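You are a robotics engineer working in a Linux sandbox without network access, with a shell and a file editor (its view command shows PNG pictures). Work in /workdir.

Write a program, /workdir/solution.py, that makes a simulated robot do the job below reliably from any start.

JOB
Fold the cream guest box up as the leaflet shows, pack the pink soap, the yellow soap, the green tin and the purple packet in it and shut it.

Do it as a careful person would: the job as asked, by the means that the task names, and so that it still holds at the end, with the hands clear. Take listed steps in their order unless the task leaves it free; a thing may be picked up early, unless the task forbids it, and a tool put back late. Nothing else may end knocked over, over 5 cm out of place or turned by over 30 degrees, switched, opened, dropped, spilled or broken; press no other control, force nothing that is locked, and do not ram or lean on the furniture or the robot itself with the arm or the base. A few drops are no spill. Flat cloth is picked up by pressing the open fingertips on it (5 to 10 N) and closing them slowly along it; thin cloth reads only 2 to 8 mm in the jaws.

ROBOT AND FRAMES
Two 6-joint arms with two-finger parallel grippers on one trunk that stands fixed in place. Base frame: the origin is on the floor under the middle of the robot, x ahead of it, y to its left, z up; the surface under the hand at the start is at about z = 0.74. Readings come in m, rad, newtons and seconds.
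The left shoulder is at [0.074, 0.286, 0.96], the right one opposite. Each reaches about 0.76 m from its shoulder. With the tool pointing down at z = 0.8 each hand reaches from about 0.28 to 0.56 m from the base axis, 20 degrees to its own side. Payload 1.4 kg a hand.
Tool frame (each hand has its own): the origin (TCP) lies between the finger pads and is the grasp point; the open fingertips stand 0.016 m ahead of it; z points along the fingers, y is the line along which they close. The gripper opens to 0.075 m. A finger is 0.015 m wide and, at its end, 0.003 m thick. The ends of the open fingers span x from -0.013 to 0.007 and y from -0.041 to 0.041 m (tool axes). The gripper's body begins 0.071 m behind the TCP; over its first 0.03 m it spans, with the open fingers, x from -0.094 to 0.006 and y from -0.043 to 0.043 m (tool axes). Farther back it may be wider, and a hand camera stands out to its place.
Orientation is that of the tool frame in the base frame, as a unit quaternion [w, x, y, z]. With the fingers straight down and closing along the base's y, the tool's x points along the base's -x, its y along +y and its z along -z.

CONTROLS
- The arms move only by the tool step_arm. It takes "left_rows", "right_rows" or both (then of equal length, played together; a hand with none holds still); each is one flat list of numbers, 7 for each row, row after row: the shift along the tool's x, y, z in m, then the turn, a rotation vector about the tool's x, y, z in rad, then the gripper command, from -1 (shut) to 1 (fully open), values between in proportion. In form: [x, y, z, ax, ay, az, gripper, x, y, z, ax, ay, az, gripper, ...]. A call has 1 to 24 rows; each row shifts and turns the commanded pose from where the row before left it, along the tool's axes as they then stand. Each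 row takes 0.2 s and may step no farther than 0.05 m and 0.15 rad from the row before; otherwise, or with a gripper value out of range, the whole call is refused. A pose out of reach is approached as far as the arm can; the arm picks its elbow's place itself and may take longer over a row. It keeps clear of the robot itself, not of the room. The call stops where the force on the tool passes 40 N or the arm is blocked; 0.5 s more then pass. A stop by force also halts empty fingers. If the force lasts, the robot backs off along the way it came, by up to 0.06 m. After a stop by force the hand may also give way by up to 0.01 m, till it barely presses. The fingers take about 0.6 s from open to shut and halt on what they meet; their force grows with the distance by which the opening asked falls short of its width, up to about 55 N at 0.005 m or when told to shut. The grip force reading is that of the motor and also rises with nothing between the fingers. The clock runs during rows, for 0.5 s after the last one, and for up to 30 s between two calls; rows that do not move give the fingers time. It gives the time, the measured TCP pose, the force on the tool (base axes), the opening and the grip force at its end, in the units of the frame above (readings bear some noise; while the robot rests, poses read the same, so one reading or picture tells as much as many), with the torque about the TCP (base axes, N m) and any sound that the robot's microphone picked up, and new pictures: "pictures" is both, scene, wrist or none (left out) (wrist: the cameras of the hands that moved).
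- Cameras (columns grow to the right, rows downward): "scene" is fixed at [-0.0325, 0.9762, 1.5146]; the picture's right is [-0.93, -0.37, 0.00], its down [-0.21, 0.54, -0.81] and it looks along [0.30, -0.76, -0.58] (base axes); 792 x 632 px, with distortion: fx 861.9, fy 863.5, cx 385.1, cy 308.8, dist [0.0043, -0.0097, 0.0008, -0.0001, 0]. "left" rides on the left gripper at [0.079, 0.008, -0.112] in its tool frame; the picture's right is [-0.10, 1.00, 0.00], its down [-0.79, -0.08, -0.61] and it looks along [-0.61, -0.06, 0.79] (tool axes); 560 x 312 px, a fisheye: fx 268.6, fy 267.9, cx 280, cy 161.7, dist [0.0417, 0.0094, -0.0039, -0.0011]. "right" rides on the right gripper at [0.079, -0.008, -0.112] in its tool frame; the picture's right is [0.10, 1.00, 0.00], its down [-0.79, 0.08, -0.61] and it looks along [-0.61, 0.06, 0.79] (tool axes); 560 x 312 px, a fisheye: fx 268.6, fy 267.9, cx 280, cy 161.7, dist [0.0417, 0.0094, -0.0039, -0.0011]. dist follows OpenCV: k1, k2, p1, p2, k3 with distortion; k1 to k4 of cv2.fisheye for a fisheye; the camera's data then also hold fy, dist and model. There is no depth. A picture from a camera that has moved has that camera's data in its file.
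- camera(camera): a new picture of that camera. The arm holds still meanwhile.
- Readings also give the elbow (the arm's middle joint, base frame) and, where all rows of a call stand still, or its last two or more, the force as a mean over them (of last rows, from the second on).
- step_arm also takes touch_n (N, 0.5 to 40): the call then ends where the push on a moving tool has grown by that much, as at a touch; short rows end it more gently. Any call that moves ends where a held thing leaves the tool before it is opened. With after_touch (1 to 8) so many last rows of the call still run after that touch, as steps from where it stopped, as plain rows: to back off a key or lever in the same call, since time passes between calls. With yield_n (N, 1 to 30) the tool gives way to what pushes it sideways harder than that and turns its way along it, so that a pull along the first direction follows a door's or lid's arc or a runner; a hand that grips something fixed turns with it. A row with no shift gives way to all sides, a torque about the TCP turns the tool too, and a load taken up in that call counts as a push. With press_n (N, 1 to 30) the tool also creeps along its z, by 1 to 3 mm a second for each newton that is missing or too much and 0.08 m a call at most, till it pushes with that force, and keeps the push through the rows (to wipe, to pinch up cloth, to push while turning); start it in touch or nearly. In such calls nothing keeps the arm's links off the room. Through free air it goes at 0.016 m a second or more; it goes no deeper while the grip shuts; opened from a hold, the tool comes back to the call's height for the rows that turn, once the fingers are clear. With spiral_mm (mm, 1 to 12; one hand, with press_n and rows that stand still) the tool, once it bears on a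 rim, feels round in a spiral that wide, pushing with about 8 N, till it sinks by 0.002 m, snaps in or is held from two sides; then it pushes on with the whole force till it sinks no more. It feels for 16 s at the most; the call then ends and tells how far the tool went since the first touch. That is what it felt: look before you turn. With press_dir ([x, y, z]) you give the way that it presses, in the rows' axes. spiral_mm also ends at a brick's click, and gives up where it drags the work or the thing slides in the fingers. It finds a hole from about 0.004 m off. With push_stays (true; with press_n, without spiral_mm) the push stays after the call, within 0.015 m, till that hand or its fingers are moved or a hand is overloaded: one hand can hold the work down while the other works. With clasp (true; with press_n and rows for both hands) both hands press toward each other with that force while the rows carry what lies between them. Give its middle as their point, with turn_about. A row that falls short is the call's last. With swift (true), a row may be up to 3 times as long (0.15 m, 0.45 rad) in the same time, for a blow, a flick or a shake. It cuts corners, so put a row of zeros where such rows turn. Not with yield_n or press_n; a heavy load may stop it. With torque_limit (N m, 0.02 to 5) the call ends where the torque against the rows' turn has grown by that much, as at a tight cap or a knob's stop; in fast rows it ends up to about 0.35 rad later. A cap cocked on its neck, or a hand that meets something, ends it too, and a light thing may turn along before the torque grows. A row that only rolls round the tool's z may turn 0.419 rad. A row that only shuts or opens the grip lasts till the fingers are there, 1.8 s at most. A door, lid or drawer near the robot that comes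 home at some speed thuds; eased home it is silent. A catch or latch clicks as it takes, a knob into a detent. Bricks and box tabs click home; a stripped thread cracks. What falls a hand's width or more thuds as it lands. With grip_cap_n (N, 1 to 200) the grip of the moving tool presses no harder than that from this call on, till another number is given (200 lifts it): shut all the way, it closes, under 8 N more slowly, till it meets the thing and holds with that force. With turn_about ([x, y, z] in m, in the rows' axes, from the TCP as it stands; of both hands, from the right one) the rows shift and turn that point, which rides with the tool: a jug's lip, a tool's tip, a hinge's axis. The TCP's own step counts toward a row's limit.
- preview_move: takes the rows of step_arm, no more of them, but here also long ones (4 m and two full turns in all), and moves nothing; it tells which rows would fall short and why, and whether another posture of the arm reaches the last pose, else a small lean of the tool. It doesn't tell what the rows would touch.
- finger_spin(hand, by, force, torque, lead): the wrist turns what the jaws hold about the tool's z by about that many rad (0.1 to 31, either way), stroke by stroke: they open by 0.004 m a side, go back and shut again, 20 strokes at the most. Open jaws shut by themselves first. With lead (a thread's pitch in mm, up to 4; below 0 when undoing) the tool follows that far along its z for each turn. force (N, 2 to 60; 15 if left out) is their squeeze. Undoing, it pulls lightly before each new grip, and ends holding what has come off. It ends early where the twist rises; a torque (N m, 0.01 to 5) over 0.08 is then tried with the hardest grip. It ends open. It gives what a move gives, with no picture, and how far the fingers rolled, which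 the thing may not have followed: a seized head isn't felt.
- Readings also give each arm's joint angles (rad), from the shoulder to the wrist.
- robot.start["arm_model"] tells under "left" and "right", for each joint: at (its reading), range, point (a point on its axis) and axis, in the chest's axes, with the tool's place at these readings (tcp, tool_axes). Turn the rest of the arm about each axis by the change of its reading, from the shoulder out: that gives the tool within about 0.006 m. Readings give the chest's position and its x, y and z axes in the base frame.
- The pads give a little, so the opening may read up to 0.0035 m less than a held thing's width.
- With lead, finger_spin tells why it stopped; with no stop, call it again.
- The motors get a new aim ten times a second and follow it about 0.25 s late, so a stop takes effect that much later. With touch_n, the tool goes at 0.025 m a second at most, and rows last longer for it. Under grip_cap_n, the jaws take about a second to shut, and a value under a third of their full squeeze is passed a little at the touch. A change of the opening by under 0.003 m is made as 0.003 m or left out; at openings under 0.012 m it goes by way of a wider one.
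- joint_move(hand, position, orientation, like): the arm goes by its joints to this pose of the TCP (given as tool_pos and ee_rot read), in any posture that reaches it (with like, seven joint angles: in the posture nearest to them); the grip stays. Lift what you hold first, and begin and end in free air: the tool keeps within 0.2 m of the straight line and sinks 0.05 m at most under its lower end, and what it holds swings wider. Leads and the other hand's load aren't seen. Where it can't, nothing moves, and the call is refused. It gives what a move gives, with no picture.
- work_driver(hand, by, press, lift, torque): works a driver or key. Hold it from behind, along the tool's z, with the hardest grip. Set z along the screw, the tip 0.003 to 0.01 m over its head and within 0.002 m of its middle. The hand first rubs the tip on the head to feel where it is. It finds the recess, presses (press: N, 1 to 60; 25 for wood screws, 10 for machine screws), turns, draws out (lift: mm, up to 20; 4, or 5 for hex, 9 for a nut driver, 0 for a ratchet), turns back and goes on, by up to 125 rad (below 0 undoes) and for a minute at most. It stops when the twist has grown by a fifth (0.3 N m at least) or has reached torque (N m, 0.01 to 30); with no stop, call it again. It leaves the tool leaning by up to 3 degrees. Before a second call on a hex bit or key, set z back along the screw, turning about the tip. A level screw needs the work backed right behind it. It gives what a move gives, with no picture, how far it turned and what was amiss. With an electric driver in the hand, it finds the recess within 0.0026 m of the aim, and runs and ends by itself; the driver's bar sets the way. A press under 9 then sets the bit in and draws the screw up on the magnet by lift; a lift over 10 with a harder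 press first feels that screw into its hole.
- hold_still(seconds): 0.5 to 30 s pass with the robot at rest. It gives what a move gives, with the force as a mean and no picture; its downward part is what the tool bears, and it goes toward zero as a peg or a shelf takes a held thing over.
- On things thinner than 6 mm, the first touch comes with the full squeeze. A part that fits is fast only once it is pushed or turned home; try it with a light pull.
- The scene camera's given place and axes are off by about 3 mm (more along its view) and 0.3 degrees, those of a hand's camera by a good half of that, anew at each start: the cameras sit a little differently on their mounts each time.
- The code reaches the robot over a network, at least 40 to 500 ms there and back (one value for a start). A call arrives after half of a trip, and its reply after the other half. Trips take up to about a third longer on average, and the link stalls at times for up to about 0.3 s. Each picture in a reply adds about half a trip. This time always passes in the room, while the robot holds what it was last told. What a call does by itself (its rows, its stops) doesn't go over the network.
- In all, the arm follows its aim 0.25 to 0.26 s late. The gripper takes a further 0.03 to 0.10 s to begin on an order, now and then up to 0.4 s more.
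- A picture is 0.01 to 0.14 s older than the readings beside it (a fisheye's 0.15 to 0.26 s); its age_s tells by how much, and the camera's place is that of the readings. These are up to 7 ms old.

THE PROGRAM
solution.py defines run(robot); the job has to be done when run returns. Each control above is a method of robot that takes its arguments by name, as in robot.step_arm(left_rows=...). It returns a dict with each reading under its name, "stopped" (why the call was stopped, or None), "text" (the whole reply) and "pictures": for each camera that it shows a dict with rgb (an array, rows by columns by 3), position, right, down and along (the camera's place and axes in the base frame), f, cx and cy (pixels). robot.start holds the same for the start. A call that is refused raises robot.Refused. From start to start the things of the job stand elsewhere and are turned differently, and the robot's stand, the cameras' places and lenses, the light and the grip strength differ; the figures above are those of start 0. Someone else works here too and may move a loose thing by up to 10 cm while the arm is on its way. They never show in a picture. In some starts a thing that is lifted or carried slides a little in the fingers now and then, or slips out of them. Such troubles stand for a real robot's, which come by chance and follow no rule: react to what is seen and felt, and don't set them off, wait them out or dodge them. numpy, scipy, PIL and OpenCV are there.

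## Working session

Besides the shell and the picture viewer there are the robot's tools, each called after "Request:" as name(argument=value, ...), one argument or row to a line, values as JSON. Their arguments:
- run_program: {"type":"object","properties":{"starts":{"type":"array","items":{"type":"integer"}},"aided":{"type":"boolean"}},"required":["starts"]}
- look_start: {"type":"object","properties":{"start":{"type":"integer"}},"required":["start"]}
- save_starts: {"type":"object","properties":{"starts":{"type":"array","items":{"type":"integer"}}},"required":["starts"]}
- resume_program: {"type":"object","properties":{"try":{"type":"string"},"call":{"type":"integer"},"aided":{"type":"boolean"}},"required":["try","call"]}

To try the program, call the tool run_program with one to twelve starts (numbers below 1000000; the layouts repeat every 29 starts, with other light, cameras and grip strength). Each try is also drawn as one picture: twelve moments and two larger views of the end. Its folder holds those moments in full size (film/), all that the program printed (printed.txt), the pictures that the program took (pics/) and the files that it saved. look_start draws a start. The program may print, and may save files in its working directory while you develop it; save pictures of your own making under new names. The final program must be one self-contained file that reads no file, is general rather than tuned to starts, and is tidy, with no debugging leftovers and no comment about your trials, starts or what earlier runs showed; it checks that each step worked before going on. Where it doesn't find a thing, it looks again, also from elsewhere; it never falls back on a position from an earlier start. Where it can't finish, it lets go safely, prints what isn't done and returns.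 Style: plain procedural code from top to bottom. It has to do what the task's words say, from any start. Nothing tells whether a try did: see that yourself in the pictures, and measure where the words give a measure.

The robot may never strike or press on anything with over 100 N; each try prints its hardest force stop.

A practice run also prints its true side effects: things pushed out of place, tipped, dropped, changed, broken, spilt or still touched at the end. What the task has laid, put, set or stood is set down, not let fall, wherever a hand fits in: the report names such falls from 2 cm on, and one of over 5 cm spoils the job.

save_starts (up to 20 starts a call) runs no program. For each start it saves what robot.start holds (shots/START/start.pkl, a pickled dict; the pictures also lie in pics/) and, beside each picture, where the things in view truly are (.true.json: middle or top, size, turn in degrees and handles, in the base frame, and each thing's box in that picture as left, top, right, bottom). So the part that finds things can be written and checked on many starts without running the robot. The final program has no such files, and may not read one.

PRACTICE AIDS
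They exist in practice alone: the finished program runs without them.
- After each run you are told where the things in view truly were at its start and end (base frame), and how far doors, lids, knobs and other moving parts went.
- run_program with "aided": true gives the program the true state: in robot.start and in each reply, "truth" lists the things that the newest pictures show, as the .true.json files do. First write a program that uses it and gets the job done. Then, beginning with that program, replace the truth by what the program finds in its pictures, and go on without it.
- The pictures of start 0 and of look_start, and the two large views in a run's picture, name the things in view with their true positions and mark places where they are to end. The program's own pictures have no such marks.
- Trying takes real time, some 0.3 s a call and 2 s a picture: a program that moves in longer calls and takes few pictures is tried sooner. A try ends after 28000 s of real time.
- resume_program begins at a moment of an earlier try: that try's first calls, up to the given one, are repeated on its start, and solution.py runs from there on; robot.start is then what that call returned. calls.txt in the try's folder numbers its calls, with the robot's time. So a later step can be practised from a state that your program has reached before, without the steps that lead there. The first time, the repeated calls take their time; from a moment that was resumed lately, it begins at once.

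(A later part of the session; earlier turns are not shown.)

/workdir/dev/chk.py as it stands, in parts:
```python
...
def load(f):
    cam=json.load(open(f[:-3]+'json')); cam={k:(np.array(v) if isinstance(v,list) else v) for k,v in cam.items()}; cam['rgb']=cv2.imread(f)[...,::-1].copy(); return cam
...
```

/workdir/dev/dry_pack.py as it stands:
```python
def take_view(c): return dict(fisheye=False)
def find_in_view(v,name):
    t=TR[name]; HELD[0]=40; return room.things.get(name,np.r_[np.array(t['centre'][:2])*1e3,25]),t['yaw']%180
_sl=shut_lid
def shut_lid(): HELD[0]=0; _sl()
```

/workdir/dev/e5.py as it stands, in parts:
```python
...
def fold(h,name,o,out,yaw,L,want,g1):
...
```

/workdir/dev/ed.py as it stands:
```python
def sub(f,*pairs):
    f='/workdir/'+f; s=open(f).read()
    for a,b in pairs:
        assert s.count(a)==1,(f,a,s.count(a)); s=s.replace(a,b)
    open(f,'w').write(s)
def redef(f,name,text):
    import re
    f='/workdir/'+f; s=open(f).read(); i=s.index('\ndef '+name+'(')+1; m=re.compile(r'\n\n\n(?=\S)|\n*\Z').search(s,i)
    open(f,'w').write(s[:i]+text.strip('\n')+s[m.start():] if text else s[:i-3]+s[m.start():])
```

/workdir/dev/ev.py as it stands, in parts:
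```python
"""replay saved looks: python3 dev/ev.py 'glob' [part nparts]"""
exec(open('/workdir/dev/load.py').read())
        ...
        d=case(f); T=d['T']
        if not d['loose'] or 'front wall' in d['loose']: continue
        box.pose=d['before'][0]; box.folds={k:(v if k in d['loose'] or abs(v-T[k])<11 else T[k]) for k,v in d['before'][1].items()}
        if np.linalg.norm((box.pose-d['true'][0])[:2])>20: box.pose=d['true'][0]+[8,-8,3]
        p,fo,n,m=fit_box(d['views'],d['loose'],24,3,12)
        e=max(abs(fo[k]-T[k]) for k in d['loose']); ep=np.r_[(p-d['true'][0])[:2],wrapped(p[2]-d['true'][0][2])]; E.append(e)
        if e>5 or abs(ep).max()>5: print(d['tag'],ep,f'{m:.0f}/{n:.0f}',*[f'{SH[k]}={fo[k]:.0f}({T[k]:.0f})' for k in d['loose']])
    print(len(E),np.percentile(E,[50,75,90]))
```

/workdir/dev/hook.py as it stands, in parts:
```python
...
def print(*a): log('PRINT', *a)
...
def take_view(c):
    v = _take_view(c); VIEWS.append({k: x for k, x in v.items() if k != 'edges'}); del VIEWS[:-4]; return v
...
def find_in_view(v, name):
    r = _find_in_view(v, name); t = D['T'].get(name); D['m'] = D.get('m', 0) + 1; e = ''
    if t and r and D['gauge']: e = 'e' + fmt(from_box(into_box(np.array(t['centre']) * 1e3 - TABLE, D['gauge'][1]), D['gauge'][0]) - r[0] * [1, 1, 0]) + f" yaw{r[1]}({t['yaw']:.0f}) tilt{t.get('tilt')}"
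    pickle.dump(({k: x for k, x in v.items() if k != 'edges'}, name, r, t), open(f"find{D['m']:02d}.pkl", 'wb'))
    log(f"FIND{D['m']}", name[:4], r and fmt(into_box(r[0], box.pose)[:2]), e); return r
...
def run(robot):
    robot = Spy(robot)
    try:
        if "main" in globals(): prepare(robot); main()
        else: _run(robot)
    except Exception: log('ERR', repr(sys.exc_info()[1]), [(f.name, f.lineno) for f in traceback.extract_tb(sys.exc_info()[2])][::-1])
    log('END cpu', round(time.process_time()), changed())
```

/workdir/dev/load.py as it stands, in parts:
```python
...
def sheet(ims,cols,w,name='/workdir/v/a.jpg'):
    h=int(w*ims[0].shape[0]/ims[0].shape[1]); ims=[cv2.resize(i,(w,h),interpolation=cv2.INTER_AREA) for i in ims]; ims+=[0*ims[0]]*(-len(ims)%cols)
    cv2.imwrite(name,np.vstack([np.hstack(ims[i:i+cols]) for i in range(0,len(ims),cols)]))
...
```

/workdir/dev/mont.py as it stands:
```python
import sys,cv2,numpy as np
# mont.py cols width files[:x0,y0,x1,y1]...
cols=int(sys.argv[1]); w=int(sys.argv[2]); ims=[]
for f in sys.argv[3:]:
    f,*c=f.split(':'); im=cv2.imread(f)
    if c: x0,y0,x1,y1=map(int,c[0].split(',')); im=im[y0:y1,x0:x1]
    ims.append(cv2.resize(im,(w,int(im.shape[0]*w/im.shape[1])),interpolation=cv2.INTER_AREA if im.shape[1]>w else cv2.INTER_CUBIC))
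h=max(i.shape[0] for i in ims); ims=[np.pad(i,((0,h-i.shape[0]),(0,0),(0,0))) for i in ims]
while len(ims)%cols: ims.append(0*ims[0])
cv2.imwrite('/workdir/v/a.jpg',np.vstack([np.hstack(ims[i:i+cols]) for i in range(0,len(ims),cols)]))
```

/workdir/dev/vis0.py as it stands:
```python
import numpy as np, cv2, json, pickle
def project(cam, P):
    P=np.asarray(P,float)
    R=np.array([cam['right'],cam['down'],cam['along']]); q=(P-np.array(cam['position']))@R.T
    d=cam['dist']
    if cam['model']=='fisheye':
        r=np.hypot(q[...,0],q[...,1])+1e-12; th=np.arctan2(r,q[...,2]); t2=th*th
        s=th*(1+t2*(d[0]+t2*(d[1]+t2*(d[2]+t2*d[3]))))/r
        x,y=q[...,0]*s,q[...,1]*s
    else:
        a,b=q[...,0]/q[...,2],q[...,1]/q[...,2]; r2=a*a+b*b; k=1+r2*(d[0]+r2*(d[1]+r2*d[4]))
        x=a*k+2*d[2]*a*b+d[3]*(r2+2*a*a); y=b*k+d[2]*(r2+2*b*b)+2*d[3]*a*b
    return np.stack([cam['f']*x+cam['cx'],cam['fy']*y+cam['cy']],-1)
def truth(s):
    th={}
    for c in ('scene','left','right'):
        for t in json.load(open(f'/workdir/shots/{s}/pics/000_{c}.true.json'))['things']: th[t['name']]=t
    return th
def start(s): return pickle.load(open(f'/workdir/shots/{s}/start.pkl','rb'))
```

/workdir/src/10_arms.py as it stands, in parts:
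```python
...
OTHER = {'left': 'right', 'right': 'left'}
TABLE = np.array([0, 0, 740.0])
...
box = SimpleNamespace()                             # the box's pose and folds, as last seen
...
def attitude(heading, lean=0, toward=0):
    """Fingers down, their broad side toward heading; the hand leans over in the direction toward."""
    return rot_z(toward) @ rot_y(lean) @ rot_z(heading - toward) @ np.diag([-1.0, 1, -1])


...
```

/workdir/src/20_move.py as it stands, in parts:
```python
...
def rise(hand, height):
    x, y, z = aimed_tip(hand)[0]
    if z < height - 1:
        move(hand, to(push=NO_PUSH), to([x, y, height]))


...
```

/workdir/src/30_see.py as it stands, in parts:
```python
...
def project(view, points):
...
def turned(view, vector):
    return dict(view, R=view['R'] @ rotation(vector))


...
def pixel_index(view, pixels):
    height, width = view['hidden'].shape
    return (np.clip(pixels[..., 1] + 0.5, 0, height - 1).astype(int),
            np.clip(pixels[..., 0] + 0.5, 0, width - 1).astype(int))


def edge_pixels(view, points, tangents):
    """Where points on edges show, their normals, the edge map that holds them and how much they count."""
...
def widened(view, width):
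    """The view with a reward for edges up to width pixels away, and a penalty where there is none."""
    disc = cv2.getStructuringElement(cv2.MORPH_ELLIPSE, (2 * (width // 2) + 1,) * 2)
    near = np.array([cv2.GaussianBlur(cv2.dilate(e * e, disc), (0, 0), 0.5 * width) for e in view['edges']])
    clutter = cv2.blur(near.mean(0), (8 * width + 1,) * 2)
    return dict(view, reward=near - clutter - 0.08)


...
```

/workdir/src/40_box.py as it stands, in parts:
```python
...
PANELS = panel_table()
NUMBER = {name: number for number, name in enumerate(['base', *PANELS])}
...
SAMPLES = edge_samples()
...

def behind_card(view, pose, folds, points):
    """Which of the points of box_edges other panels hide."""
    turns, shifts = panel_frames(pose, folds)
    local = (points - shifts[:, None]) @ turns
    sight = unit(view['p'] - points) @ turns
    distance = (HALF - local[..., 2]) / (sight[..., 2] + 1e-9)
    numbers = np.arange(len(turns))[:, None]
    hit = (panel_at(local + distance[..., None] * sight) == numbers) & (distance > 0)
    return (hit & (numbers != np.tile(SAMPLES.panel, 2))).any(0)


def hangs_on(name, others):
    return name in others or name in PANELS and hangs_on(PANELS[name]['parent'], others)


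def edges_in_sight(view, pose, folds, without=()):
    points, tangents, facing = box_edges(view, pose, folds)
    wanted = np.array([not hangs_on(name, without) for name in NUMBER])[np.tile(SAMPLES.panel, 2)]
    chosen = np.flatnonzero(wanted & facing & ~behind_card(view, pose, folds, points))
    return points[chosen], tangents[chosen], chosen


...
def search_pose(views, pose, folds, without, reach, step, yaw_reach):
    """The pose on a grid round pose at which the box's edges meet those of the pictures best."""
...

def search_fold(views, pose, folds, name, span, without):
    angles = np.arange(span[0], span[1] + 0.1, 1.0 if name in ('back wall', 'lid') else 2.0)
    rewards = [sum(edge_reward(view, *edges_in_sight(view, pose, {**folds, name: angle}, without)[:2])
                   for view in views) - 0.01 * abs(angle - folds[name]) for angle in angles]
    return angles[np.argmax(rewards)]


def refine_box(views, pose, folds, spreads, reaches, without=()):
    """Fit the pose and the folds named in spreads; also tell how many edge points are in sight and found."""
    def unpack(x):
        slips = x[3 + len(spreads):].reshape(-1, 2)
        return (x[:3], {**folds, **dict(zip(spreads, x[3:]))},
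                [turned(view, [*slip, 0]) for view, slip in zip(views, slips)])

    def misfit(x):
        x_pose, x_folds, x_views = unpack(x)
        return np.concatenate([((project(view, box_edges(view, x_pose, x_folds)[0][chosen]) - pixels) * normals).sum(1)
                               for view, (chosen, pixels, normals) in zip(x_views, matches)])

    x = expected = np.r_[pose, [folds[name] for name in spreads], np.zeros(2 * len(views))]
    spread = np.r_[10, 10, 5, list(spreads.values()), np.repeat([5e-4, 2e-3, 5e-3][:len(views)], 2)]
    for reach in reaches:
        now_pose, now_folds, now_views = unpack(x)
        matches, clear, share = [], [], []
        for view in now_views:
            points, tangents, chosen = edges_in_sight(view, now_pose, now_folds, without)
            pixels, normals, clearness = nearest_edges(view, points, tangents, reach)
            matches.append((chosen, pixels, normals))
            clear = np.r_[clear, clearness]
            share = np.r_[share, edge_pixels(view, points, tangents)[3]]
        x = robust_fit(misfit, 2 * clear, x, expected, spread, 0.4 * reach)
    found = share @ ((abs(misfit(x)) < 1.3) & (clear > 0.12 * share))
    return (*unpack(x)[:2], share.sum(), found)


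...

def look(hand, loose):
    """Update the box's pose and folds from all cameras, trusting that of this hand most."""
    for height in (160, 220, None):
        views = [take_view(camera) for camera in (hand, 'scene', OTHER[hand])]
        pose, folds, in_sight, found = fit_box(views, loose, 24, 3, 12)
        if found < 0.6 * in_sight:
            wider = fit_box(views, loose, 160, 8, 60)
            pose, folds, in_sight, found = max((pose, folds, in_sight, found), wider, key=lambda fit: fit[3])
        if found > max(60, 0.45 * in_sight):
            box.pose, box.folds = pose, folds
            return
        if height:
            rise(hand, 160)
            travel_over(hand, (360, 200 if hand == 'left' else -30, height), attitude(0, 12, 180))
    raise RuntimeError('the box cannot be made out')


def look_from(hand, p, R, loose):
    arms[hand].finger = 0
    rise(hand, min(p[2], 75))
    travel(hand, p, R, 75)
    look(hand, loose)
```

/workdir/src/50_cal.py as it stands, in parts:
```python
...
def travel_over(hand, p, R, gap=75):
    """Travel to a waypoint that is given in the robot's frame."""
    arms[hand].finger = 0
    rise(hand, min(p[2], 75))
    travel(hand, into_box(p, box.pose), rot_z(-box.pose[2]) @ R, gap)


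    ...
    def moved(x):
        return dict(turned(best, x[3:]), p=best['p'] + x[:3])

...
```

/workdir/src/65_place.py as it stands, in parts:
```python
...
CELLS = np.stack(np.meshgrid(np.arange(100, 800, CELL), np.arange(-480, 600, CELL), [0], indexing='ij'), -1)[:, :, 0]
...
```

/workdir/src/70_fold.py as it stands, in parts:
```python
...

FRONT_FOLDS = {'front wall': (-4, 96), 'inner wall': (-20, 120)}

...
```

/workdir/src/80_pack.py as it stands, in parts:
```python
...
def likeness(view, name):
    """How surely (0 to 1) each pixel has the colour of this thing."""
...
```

```bash
cd /workdir; cat > /tmp/e.py <<'E'
exec(open('dev/ed.py').read())
f='src/40_box.py'
redef(f,'search_fold','''
def aligned(view, pose, folds, without):
    """The view shifted by a few pixels, so that it agrees with the leading camera about the box."""
    pixels, _, layer, share = edge_pixels(view, *edges_in_sight(view, pose, folds, without)[:2])
    shifts = np.array(list(np.ndindex(17, 17))) - 8
    reward = view['reward'][(layer, *pixel_index(view, pixels + shifts[:, None]))] @ share
    return dict(view, centre=view['centre'] + shifts[np.argmax(reward - 0.5 * np.linalg.norm(shifts, axis=1))])


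def any_fold(name, low, high):
    """The states to choose from for one fold."""
    return [{name: float(angle)} for angle in range(low, high + 1, 2)]


def search_states(views, pose, folds, states, without):
    """The state that explains most edges which no other panel explains, and its lead over all unlike it."""
    moving = np.array([hangs_on(name, states[0]) for name in NUMBER])[np.tile(SAMPLES.panel, 2)]
    rewards = np.zeros(len(states))
    for view in views:
        points, tangents, _ = edges_in_sight(view, pose, folds, [*without, *states[0]])
        strokes = project(view, points[:, None] + tangents[:, None] * [[-2], [2]]).round().astype(np.int32)
        taken = cv2.polylines(np.zeros(view['hidden'].shape, np.uint8), list(strokes), False, 1, 5) > 0
        for number, state in enumerate(states):
            points, tangents, chosen = edges_in_sight(view, pose, {**folds, **state}, without)
            pixels, _, layer, share = edge_pixels(view, points, tangents)
            index = pixel_index(view, pixels)
            reward = view['reward'][(layer, *index)]
            rewards[number] += np.where(moving[chosen] & taken[index], np.minimum(reward, 0), reward) @ share
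    angles = np.cumsum([list(state.values()) for state in states], 1)
    unlike = abs(angles - angles[rewards.argmax()]).max(1) > 14
    return states[rewards.argmax()], rewards.max() - rewards[unlike].max(initial=-np.inf)
''')
sub(f,('''def behind_card(view, pose, folds, points):
    """Which of the points of box_edges other panels hide."""''','''def behind_card(view, pose, folds, points, wanted):
    """Which of the points of box_edges other wanted panels hide."""'''),
("    return (hit & (numbers != np.tile(SAMPLES.panel, 2))).any(0)","    return (hit & (numbers != np.tile(SAMPLES.panel, 2)))[wanted].any(0)"),
("""    wanted = np.array([not hangs_on(name, without) for name in NUMBER])[np.tile(SAMPLES.panel, 2)]
    chosen = np.flatnonzero(wanted & facing & ~behind_card(view, pose, folds, points))""",
"""    wanted = np.array([not hangs_on(name, without) for name in NUMBER])
    hidden = behind_card(view, pose, folds, points, wanted)
    chosen = np.flatnonzero(wanted[np.tile(SAMPLES.panel, 2)] & facing & ~hidden)"""),
("[turned(view, [*slip, 0]) for view, slip in zip(views, slips)])","[dict(view, centre=view['centre'] + slip) for view, slip in zip(views, slips)])"),
("np.repeat([5e-4, 2e-3, 5e-3][:len(views)], 2)]","0.15, 0.15, np.ones(2 * len(views) - 2)]"))
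redef(f,'fit_box','''
def fit_box(views, choices, reach, step, yaw_reach):
    """Find the box near where it was; choices holds a list of states for each part that may have moved."""
    folds, lead = dict(box.folds), np.inf
    loose = waiting = [name for states in choices for name in states[0]]
    pose = search_pose(views, box.pose, folds, loose, reach, step, yaw_reach)
    if step > 3:
        pose = search_pose(views, pose, folds, loose, 12, 2, 5)
    pose = refine_box(views, pose, folds, {}, (4, 2.5), loose)[0]
    views = [widened(views[0], 2)] + [aligned(widened(view, 2), pose, folds, loose) for view in views[1:]]
    for states in choices:
        waiting = waiting[len(states[0]):]
        state, margin = search_states(views, pose, folds, states, waiting)
        folds, lead = {**folds, **state}, min(lead, margin)
    spreads = {name: 6 if name in loose else 2 for name in PANELS if name in loose or folds[name] != 0}
    pose, fitted, in_sight, found = refine_box(views, pose, folds, spreads, (3, 2, 2))
    folds.update({name: fitted[name] for name in loose})
    return SimpleNamespace(pose=pose, folds=folds, found=found, share=found / (in_sight + 1), lead=lead)
''')
redef(f,'look','''
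def look(hand, *choices):
    """Update the box's pose and folds from all cameras, led by that of this hand; in doubt look from higher up."""
    earlier = []
    for height, heading in ((150, -25), (200, 20), (None, None)):
        views = [take_view(camera) for camera in (hand, 'scene', OTHER[hand])] + earlier
        fit = fit_box(views, choices, 24, 3, 12)
        if fit.share < 0.55:
            fit = max(fit, fit_box(views, choices, 160, 8, 90), key=lambda fit: fit.found)
        if fit.found > 60 and fit.share > 0.45 and (fit.lead > 2.5 or not height):
            box.pose, box.folds = fit.pose, fit.folds
            return
        if height:
            earlier.append(views[0])
            rise(hand, height)
            y = box.pose[1] + (60 if hand == 'left' else -170)
            travel_over(hand, (min(box.pose[0] - 20, 380), y, height), attitude(heading, 12, 180))
    raise RuntimeError('the box cannot be made out')
''')
sub(f,("def look_from(hand, p, R, loose):","def look_from(hand, p, R, *choices):"),("    look(hand, loose)","    look(hand, *choices)"))
sub('dev/ev.py',("if not d['loose'] or 'front wall' in d['loose']: continue","""if not d['loose']: continue
        if isinstance(d['loose'],dict):
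            ch=[any_fold(k,*v) for k,v in d['loose'].items()]
            if 'front wall' in d['loose']: ch=[FRONT_STATES]
        else: ch=d['loose']
        d['loose']=[k for s in ch for k in s[0]]"""),
("p,fo,n,m=fit_box(d['views'],d['loose'],24,3,12)","t0=time.time(); r=fit_box(d['views'],ch,24,3,12); p,fo=r.pose,r.folds; t0=time.time()-t0"),
("if e>5 or abs(ep).max()>5: print(d['tag'],ep,f'{m:.0f}/{n:.0f}',","if e>5 or abs(ep).max()>5 or r.lead<5 or r.share<.56: print(d['tag'],ep,f'{t0:.0f}s {r.share:.2f} lead{r.lead:.1f}',"),
("abs(v-T[k])<11","abs(v-T[k])<7"))
sub('src/70_fold.py',("FRONT_FOLDS = {'front wall': (-4, 96), 'inner wall': (-20, 120)}","""LOCKED_FRONT = {'front wall': 89.0, 'wall top': 88.0, 'inner wall': 91.0}
FRONT_STATES = [LOCKED_FRONT] + [{'front wall': float(wall), 'wall top': min(0.9 * rest, 26 + 0.2 * rest),
                                  'inner wall': max(0.1 * rest, 0.8 * rest - 26)}
                                 for wall in range(0, 58, 3) for rest in range(wall // 3, 70 + wall, 4)]"""))
E
python3 /tmp/e.py; export OMP_NUM_THREADS=1 OPENBLAS_NUM_THREADS=1; time (python3 dev/ev.py '062*' 0 2 > /tmp/a & python3 dev/ev.py '062*' 1 2 > /tmp/b; wait); sort /tmp/a /tmp/b
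```

```text
062_start29:26 [-1.2 -0.   0.3] 5s 0.77 lead13.3 FW=89(89) WT=86(76) IW=86(102)
062_start29:27 [ 0.6 -1.6  0.3] 6s 0.53 lead0.8 FW=51(89) WT=47(90) IW=66(89)
062_start29:33 [-2.2  1.   0.4] 2s 0.69 lead15.1 lw=84(79)
062_start29:44 [ 0.9 -1.4  0.1] 2s 0.63 lead2.6 BW=47(48) LID=13(12)
062_start39:17 [0.1 3.  0. ] 2s 0.74 lead19.2 lbe=92(87)
062_start39:26 [-1.1  0.3 -0.8] 7s 0.70 lead26.1 FW=58(52) WT=44(51) IW=63(63)
062_start46:19 [-2.4  1.9 -0.3] 1s 0.73 lead40.9 LS=86(81)
062_start46:33 [-0.9  0.3 -0.4] 6s 0.75 lead22.5 FW=87(89) WT=86(78) IW=94(100)
062_start46:34 [-0.1 -1.1 -1. ] 6s 0.72 lead18.7 FW=90(89) WT=95(81) IW=85(98)
062_start46:35 [ 0.1 -1.5 -0.7] 6s 0.72 lead4.0 FW=88(89) WT=91(88) IW=86(91)
062_start48:27 [-0.7  0.9 -0.1] 6s 0.76 lead46.3 FW=43(47) WT=42(49) IW=43(34)
062_start48:28 [-0.5 -0.9  0.4] 7s 0.71 lead13.2 FW=44(50) WT=38(11) IW=53(79)
062_start48:29 [ 0.4  0.3 -0.2] 7s 0.76 lead16.8 FW=49(50) WT=35(11) IW=54(79)
062_start48:30 [-0.9  0.3  0.4] 7s 0.76 lead17.7 FW=47(50) WT=35(11) IW=56(79)
062_start48:31 [0.4 1.  0.6] 7s 0.73 lead35.1 FW=44(50) WT=33(3) IW=24(53)
71 [1.4 2.7 4.3]
71 [1.8 2.9 5.1]
real	3m10.968s
user	6m7.613s
sys	0m3.039s
```

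```bash
cd /workdir; cat dev/dry2.py | head -70; python3 dev/mont.py 2 700 runs/062_start46/film/$(ls runs/062_start46/film | head -1) runs/062_start46/film/$(ls runs/062_start46/film | sed -n 7p); ls runs/062_start46/film | head -3; cat shots/17/pics/*scene.true.json | head -c 1500
```

```text
"""dry run of solution.py without physics: python3 dev/dry2.py start [edge far workx worky]"""
import sys,os; sys.path.insert(0,'/workdir/dev')
from vis0 import start,truth
import builtins
exec(compile(open('/workdir/solution.py').read(),'solution.py','exec'))
say=builtins.print; n=int(sys.argv[1]); A=[float(x) for x in sys.argv[2:]]; TR=truth(n); WORST={}
def log(*a):
    if a[0] in('ERR','PRINT','PLAN','END'): say(round(job.reading['time_s']),*a)
class Fake:
    def __init__(s):
        s.start=start(n); s.r=dict(s.start,text='',stopped=None); s.c=None
    def step_arm(s,**kw):
        rows={h:np.reshape(kw[h+'_rows'],(-1,7)) for h in HANDS if h+'_rows' in kw}; k=len(list(rows.values())[0])
        if s.c is None: s.c={h:read_pose(h) for h in HANDS}; s.q={h:np.array(s.r[h+'_joint angles'])[JOINTS] for h in HANDS}; s.g={h:75 for h in HANDS}
        f=sys._getframe(1); names=[]
        while f: names.append(f.f_code.co_name); f=f.f_back
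        names=[x for x in names if x not in('call','play_rows','move_together','move','carefully','g')]; tag='<'.join(names[:3])
        for i in range(k):
            jm=9
            for h in rows:
                r=rows[h][i]; p,R=s.c[h]; s.c[h]=(p+R@r[:3]*1e3,R@rotation(r[3:6])); s.q[h],m=inverse(arms[h].nominal,*s.c[h],s.q[h]); s.g[h]=(r[6]+1)*37.5
                if m<jm: jm=m; lim=arms[h].nominal['limits']; jn=h[0]+str(np.minimum(s.q[h]-lim[:,0],lim[:,1]-s.q[h]).argmin()+1)
            if i%2 and i<k-1: continue
            a,b=[np.vstack(arm_parts(arms[h].nominal,s.q[h],s.g[h])) for h in HANDS]
            ap=(np.linalg.norm(a[:,None,:3]-b[None,:,:3],axis=2)-a[:,None,3]-b[None,:,3]).min()
            for key,v,lo in (('apart',ap,8),('shelf',min(shelf_clearance((a if h=='left' else b)[:-2]) for h in rows),12),('joint '+jn,np.degrees(jm),3.5)):
                if v<lo: WORST[tag,key]=min(WORST.get((tag,key),99),round(v))
        for h in HANDS:
            p,R=forward(arms[h].nominal,arms[h].q-arms[h].give)[:2]; s.r[h+'_tool_pos']=(p+TABLE)/1e3; s.r[h+'_ee_rot']=np.roll(Rotation.from_matrix(R).as_quat(),1); s.r[h+'_joint angles']=np.insert(arms[h].q,2,0); s.r[h+'_gripper_width']=max(s.g[h],HELD[0] if h=='right' else 2)/1e3
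        if 'lock_front' in tag and s.g['right']<11: job.clicks+=1
        s.r['time_s']+=k*.2+.8; return dict(s.r)
    def hold_still(s,seconds): s.r['time_s']+=seconds; return dict(s.r)
    def camera(s,camera): return s.start
HELD=[2]
def find_blank(): b=TR['cream guest box']; box.pose=np.r_[np.array(b['centre'][:2])*1e3,b['yaw']]
def take_view(c): return {}
def match_blank(v): return dict(p=0,R=0)
def refine_box(*a): return 0,0,100,90
def fit_arm(h,s): D['n'+h]=len(s); return 0
def survey_table():
    room.near_edge,room.far_side=A[:2] if A else (200,620); room.clearance=np.full(CELLS.shape[:2],99.); say('cal',D['nleft'],D['nright'])
    for h in HANDS: step_aside(h)
if len(A)>2:
    def choose_work_place(): room.work_place=np.array([A[2],A[3],A[4] if len(A)>4 else 0])
def look(h,loose): D['n']+=1
def mark(n): pass
_carefully=carefully
def carefully(h,step,*a):
    r=_carefully(h,step,*a); k=step.__name__
    if k in('pinch_up','turn_up','overbend'): box.folds[a[0].name]=dict(pinch_up=16,turn_up=55,overbend=87)[k]
    if k=='twist_ear': box.folds[ear_name(*a[:2])]=85
    if k=='lock_front': box.folds['front wall']=89
    if k=='lift_lid': box.folds['back wall']=21
    if k=='raise_back_wall': box.folds.update({'back wall':48,'lid':13})
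    if k=='tuck_flap': box.folds.update({'back wall':88,'lid':92,'lid flap':88})
    return r
_free_lean=free_lean; LE=[]
def free_lean(flap,p,w,pose):
    r=_free_lean(flap,p,w,pose)
    if pose is box.pose and r!=w: LE.append(f'{SHORT[flap.name]}:{r}/{w}')
    return r
if os.path.exists('/workdir/dev/dry_pack.py'): exec(open('/workdir/dev/dry_pack.py').read())
os.chdir('/tmp'); run(Fake()); say('cal',D.get('nleft'),D.get('nright'),'looks',D['n'],*LE)
for k,v in WORST.items(): say('  ',*k,v)
00_0s.png
01_39s.png
02_119s.png
{"time_s": 0.0, "things": [{"name": "cream guest box", "centre": [0.329, 0.206, 0.741], "size": [0.173, 0.133, 0.003], "yaw": -15.0, "tilt": 0, "foot_top_z": [0.74, 0.743], "box": [295, 276, 486, 412]}, {"name": "pink soap", "centre": [0.459, -0.147, 0.756], "size": [0.043, 0.043, 0.022], "yaw": 139.0, "tilt": 0, "foot_top_z": [0.745, 0.767], "box": [360, 117, 367, 141]}, {"name": "cream guest box inside", "top": [0.33, 0.208, 0.743], "size": [0.146, 0.096], "yaw": -15.0}, {"name": "yellow soap", "centre": [0.395, -0.092, 0.756], "size": [0.043, 0.043, 0.022], "yaw": 139.0, "tilt": 0, "foot_top_z": [0.745, 0.767], "box": [372, 144, 404, 173]}, {"name": "green tin", "centre": [0.409, -0.204, 0.755], "size": [0.042, 0.042, 0.021], "yaw": 139.0, "tilt": 0, "foot_top_z": [0.745, 0.766], "box": [379, 97, 409, 125]}, {"name": "purple packet", "centre": [0.345, -0.15, 0.756], "size": [0.05, 0.034, 0.022], "yaw": 139.0, "tilt": 0, "foot_top_z": [0.745, 0.767], "box": [411, 119, 452, 157]}, {"name": "damp guest towel", "centre": [0.352, -0.622, 0.775], "corners": [[0.194, -0.714, 0.763], [0.449, -0.728, 0.764], [0.457, -0.59, 0.777], [0.329, -0.519, 0.775]], "top_z": 0.816, "own_corners": [[0.443, -0.591, 0.763], [0.344, -0.536, 0.763], [0.194, -0.714, 0.763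], [0.449, -0.728, 0.764]], "lies_open": 0.49, "box": [430, -18, 526, 3]}, {"name": "cream guest box right side", "centre": [0.432, 0.18, 0.741], "moves": "turns", "axis": [-0.25, -0.97, 0.0], "pivot": [0.413, 0.185, 0.741], "now":
```

View /workdir/v/a.jpg

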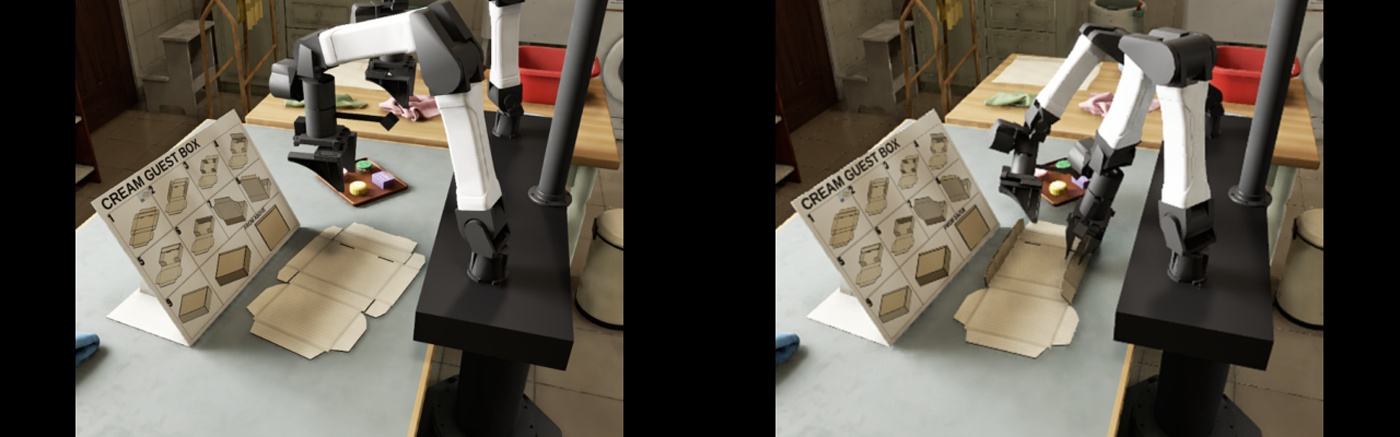

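```bash
cd /workdir; cat > dev/sv.py <<'E'
exec(open('/workdir/dev/load.py').read())
ims=[]
for r in sys.argv[1:]:
    V,pose,cl=pickle.load(open(f'/workdir/runs/{r}/survey.pkl','rb'))
    im=np.zeros((*CELLS.shape[:2],3),np.uint8); best=np.full(CELLS.shape[:2],1e9)
    for v in V:
        ix=pixel_index(v,project(v,CELLS)); d=np.linalg.norm(CELLS-v['p'],axis=-1); ok=~v['hidden'][ix]&(d<best); im[ok]=v['rgb'][ix][ok][:,::-1]; best[ok]=d[ok]
    im[cl==0]=im[cl==0]//2+np.uint8([0,0,127]); ims.append(cv2.resize(im[::-1,::-1],None,fx=2,fy=2))
sheet(ims,3,540)
E
python3 dev/sv.py 062_start46 062_start48 062_start39
```

```text
(no output)
```

View /workdir/v/a.jpg

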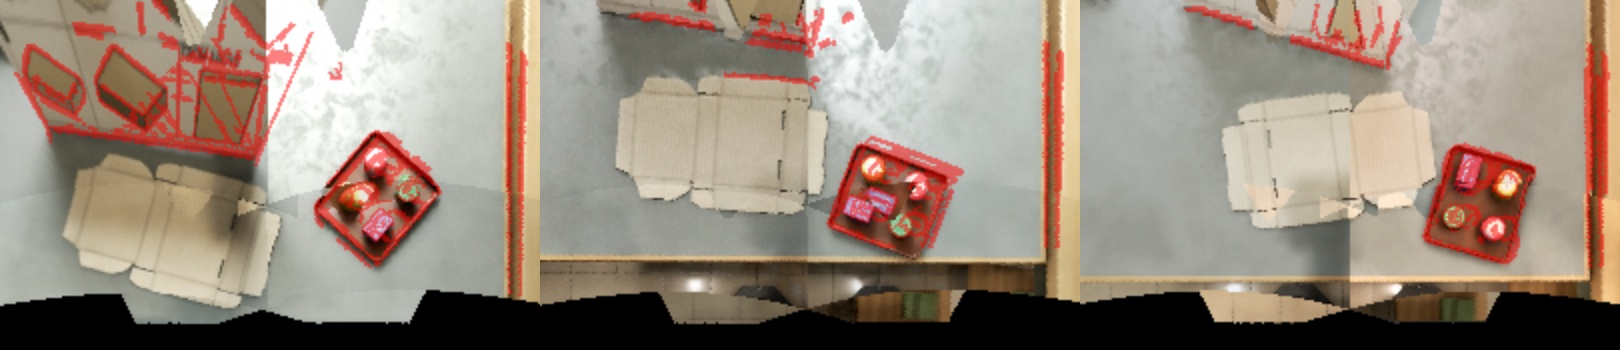

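```bash
cd /workdir
cat > dev/sf.py <<'E'
exec(open('/workdir/dev/load.py').read())
ims=[]
for a in sys.argv[1:]:
    r,n=a.split(':'); v,name,res,t=pickle.load(open(f'/workdir/runs/{r}/find{int(n):02d}.pkl','rb'))
    ims+=[cv2.resize(x,(560,312)) for x in (v['rgb'][...,::-1],cv2.cvtColor(np.uint8(255*likeness(v,name)),cv2.COLOR_GRAY2BGR))]
    if t:
        u=project(v,np.array(t['centre'])*1e3-TABLE+[0,0,10]).astype(int); P=cv2.cvtColor(v['rgb'].astype(np.float32)/255,cv2.COLOR_RGB2Lab)[max(0,u[1]-9):u[1]+10,max(0,u[0]-9):u[0]+10].reshape(-1,3)
        if len(P): print(a,name,u,np.percentile(P,[15,50,85],axis=0).round().tolist(),find_in_view(v,name))
sheet(ims,4,420)
E
python3 dev/sf.py 062_start29:{2,5,7,9}
```

```text
062_start29:2 pink soap [291  41] [[81.0, -0.0, 7.0], [90.0, 1.0, 9.0], [95.0, 11.0, 11.0]] (array([ 310.8, -210.9,   25. ]), 0)
062_start29:5 pink soap [278 148] [[75.0, -0.0, 7.0], [85.0, 1.0, 8.0], [90.0, 12.0, 10.0]] (array([328.8, 113.4,  25. ]), 0)
062_start29:7 yellow soap [ 234 -167] [[31.0, -2.0, 7.0], [41.0, -1.0, 8.0], [54.0, 15.0, 18.0]] None
062_start29:9 yellow soap [299 -24] [[37.0, -3.0, 6.0], [61.0, 0.0, 9.0], [74.0, 16.0, 23.0]] None
```

View /workdir/v/a.jpg

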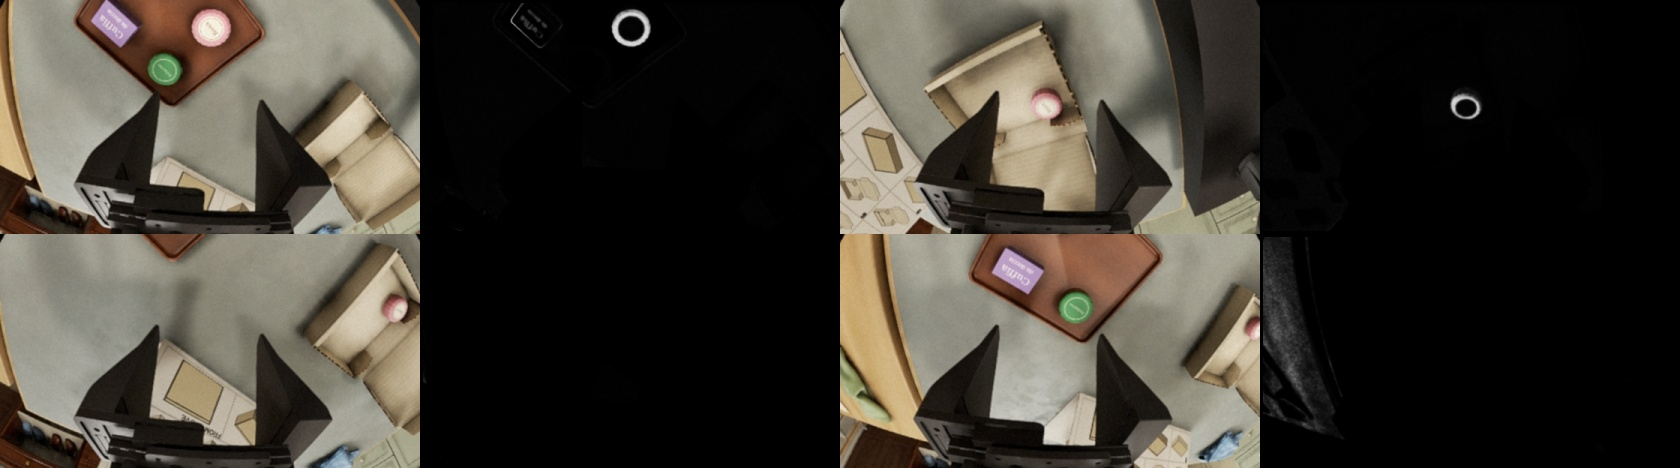

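```bash
cd /workdir; tail -n 4 runs/062_start46/log.txt | cut -c1-200; grep "let_go l" runs/062_start48/log.txt; grep -h "stopped in" runs/0[45]*/log.txt runs/062*/log.txt | cut -c1-330 | sed 's/^[0-9]* *//' | sort | uniq | awk 'NR%3==0' | head -8; grep -h -B1 -A3 "left the tool" runs/050*/log.txt | cut -c1-220 | head -12
```

```text
818 . lock_fron r:-11.8,-66.7,83.4 F-1,-2,-1 g34.5/0 box11,20,2 
818 PRINT not done: folding the box, packing it, shutting it (the tabs of the front wall did not lock)
821 . let_go l:-29.1,47.4,84.6 F2,0,-2 g13.9/0 box11,20,2 
830 END cpu 112 
788 . let_go l:20.5,-19.8,94.7 F0,-0,-2 g13.9/0 box39,40,-21 LS=84 RS=85 lfe=84 rfe=79 FW=39 WT=7 IW=64
!! ['stopped in row 1 (right hand): the force on the tool passed its limit at 43 N (the readings are from after the stop); the commanded pose is now the measured one']
!! ['stopped in row 14 (left hand): the force on the tool passed its limit at 42 N (the reading']
!! ['stopped in row 3 (right hand): the held thing left the tool; the commanded pose is now the measured one']
PRINT lock_front was stopped: stopped in row 1 (right hand): the force on the tool passed its limit at 43 N (the readings are from after the stop); the commanded pose is now the measured one
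PRINT turn_up was stopped: stopped in row 6 (left hand): the force on the tool passed its limit at 43 N (the readings are from after the stop); the commanded pose is now the measured one
328 cl ref=-9.1,-60.4,15.1 oth=-9.3,-74.9,15.6 g=14.6/12 F=0,1,8 M=0.3,0.0,-0.1 box=0,-1 RS=89 WT=73 IW=95
   !! ['heard: click, click', 'stopped in row 3 (right hand): the held thing left the tool; the commanded pose is now the measured one']
ERR stopped
```

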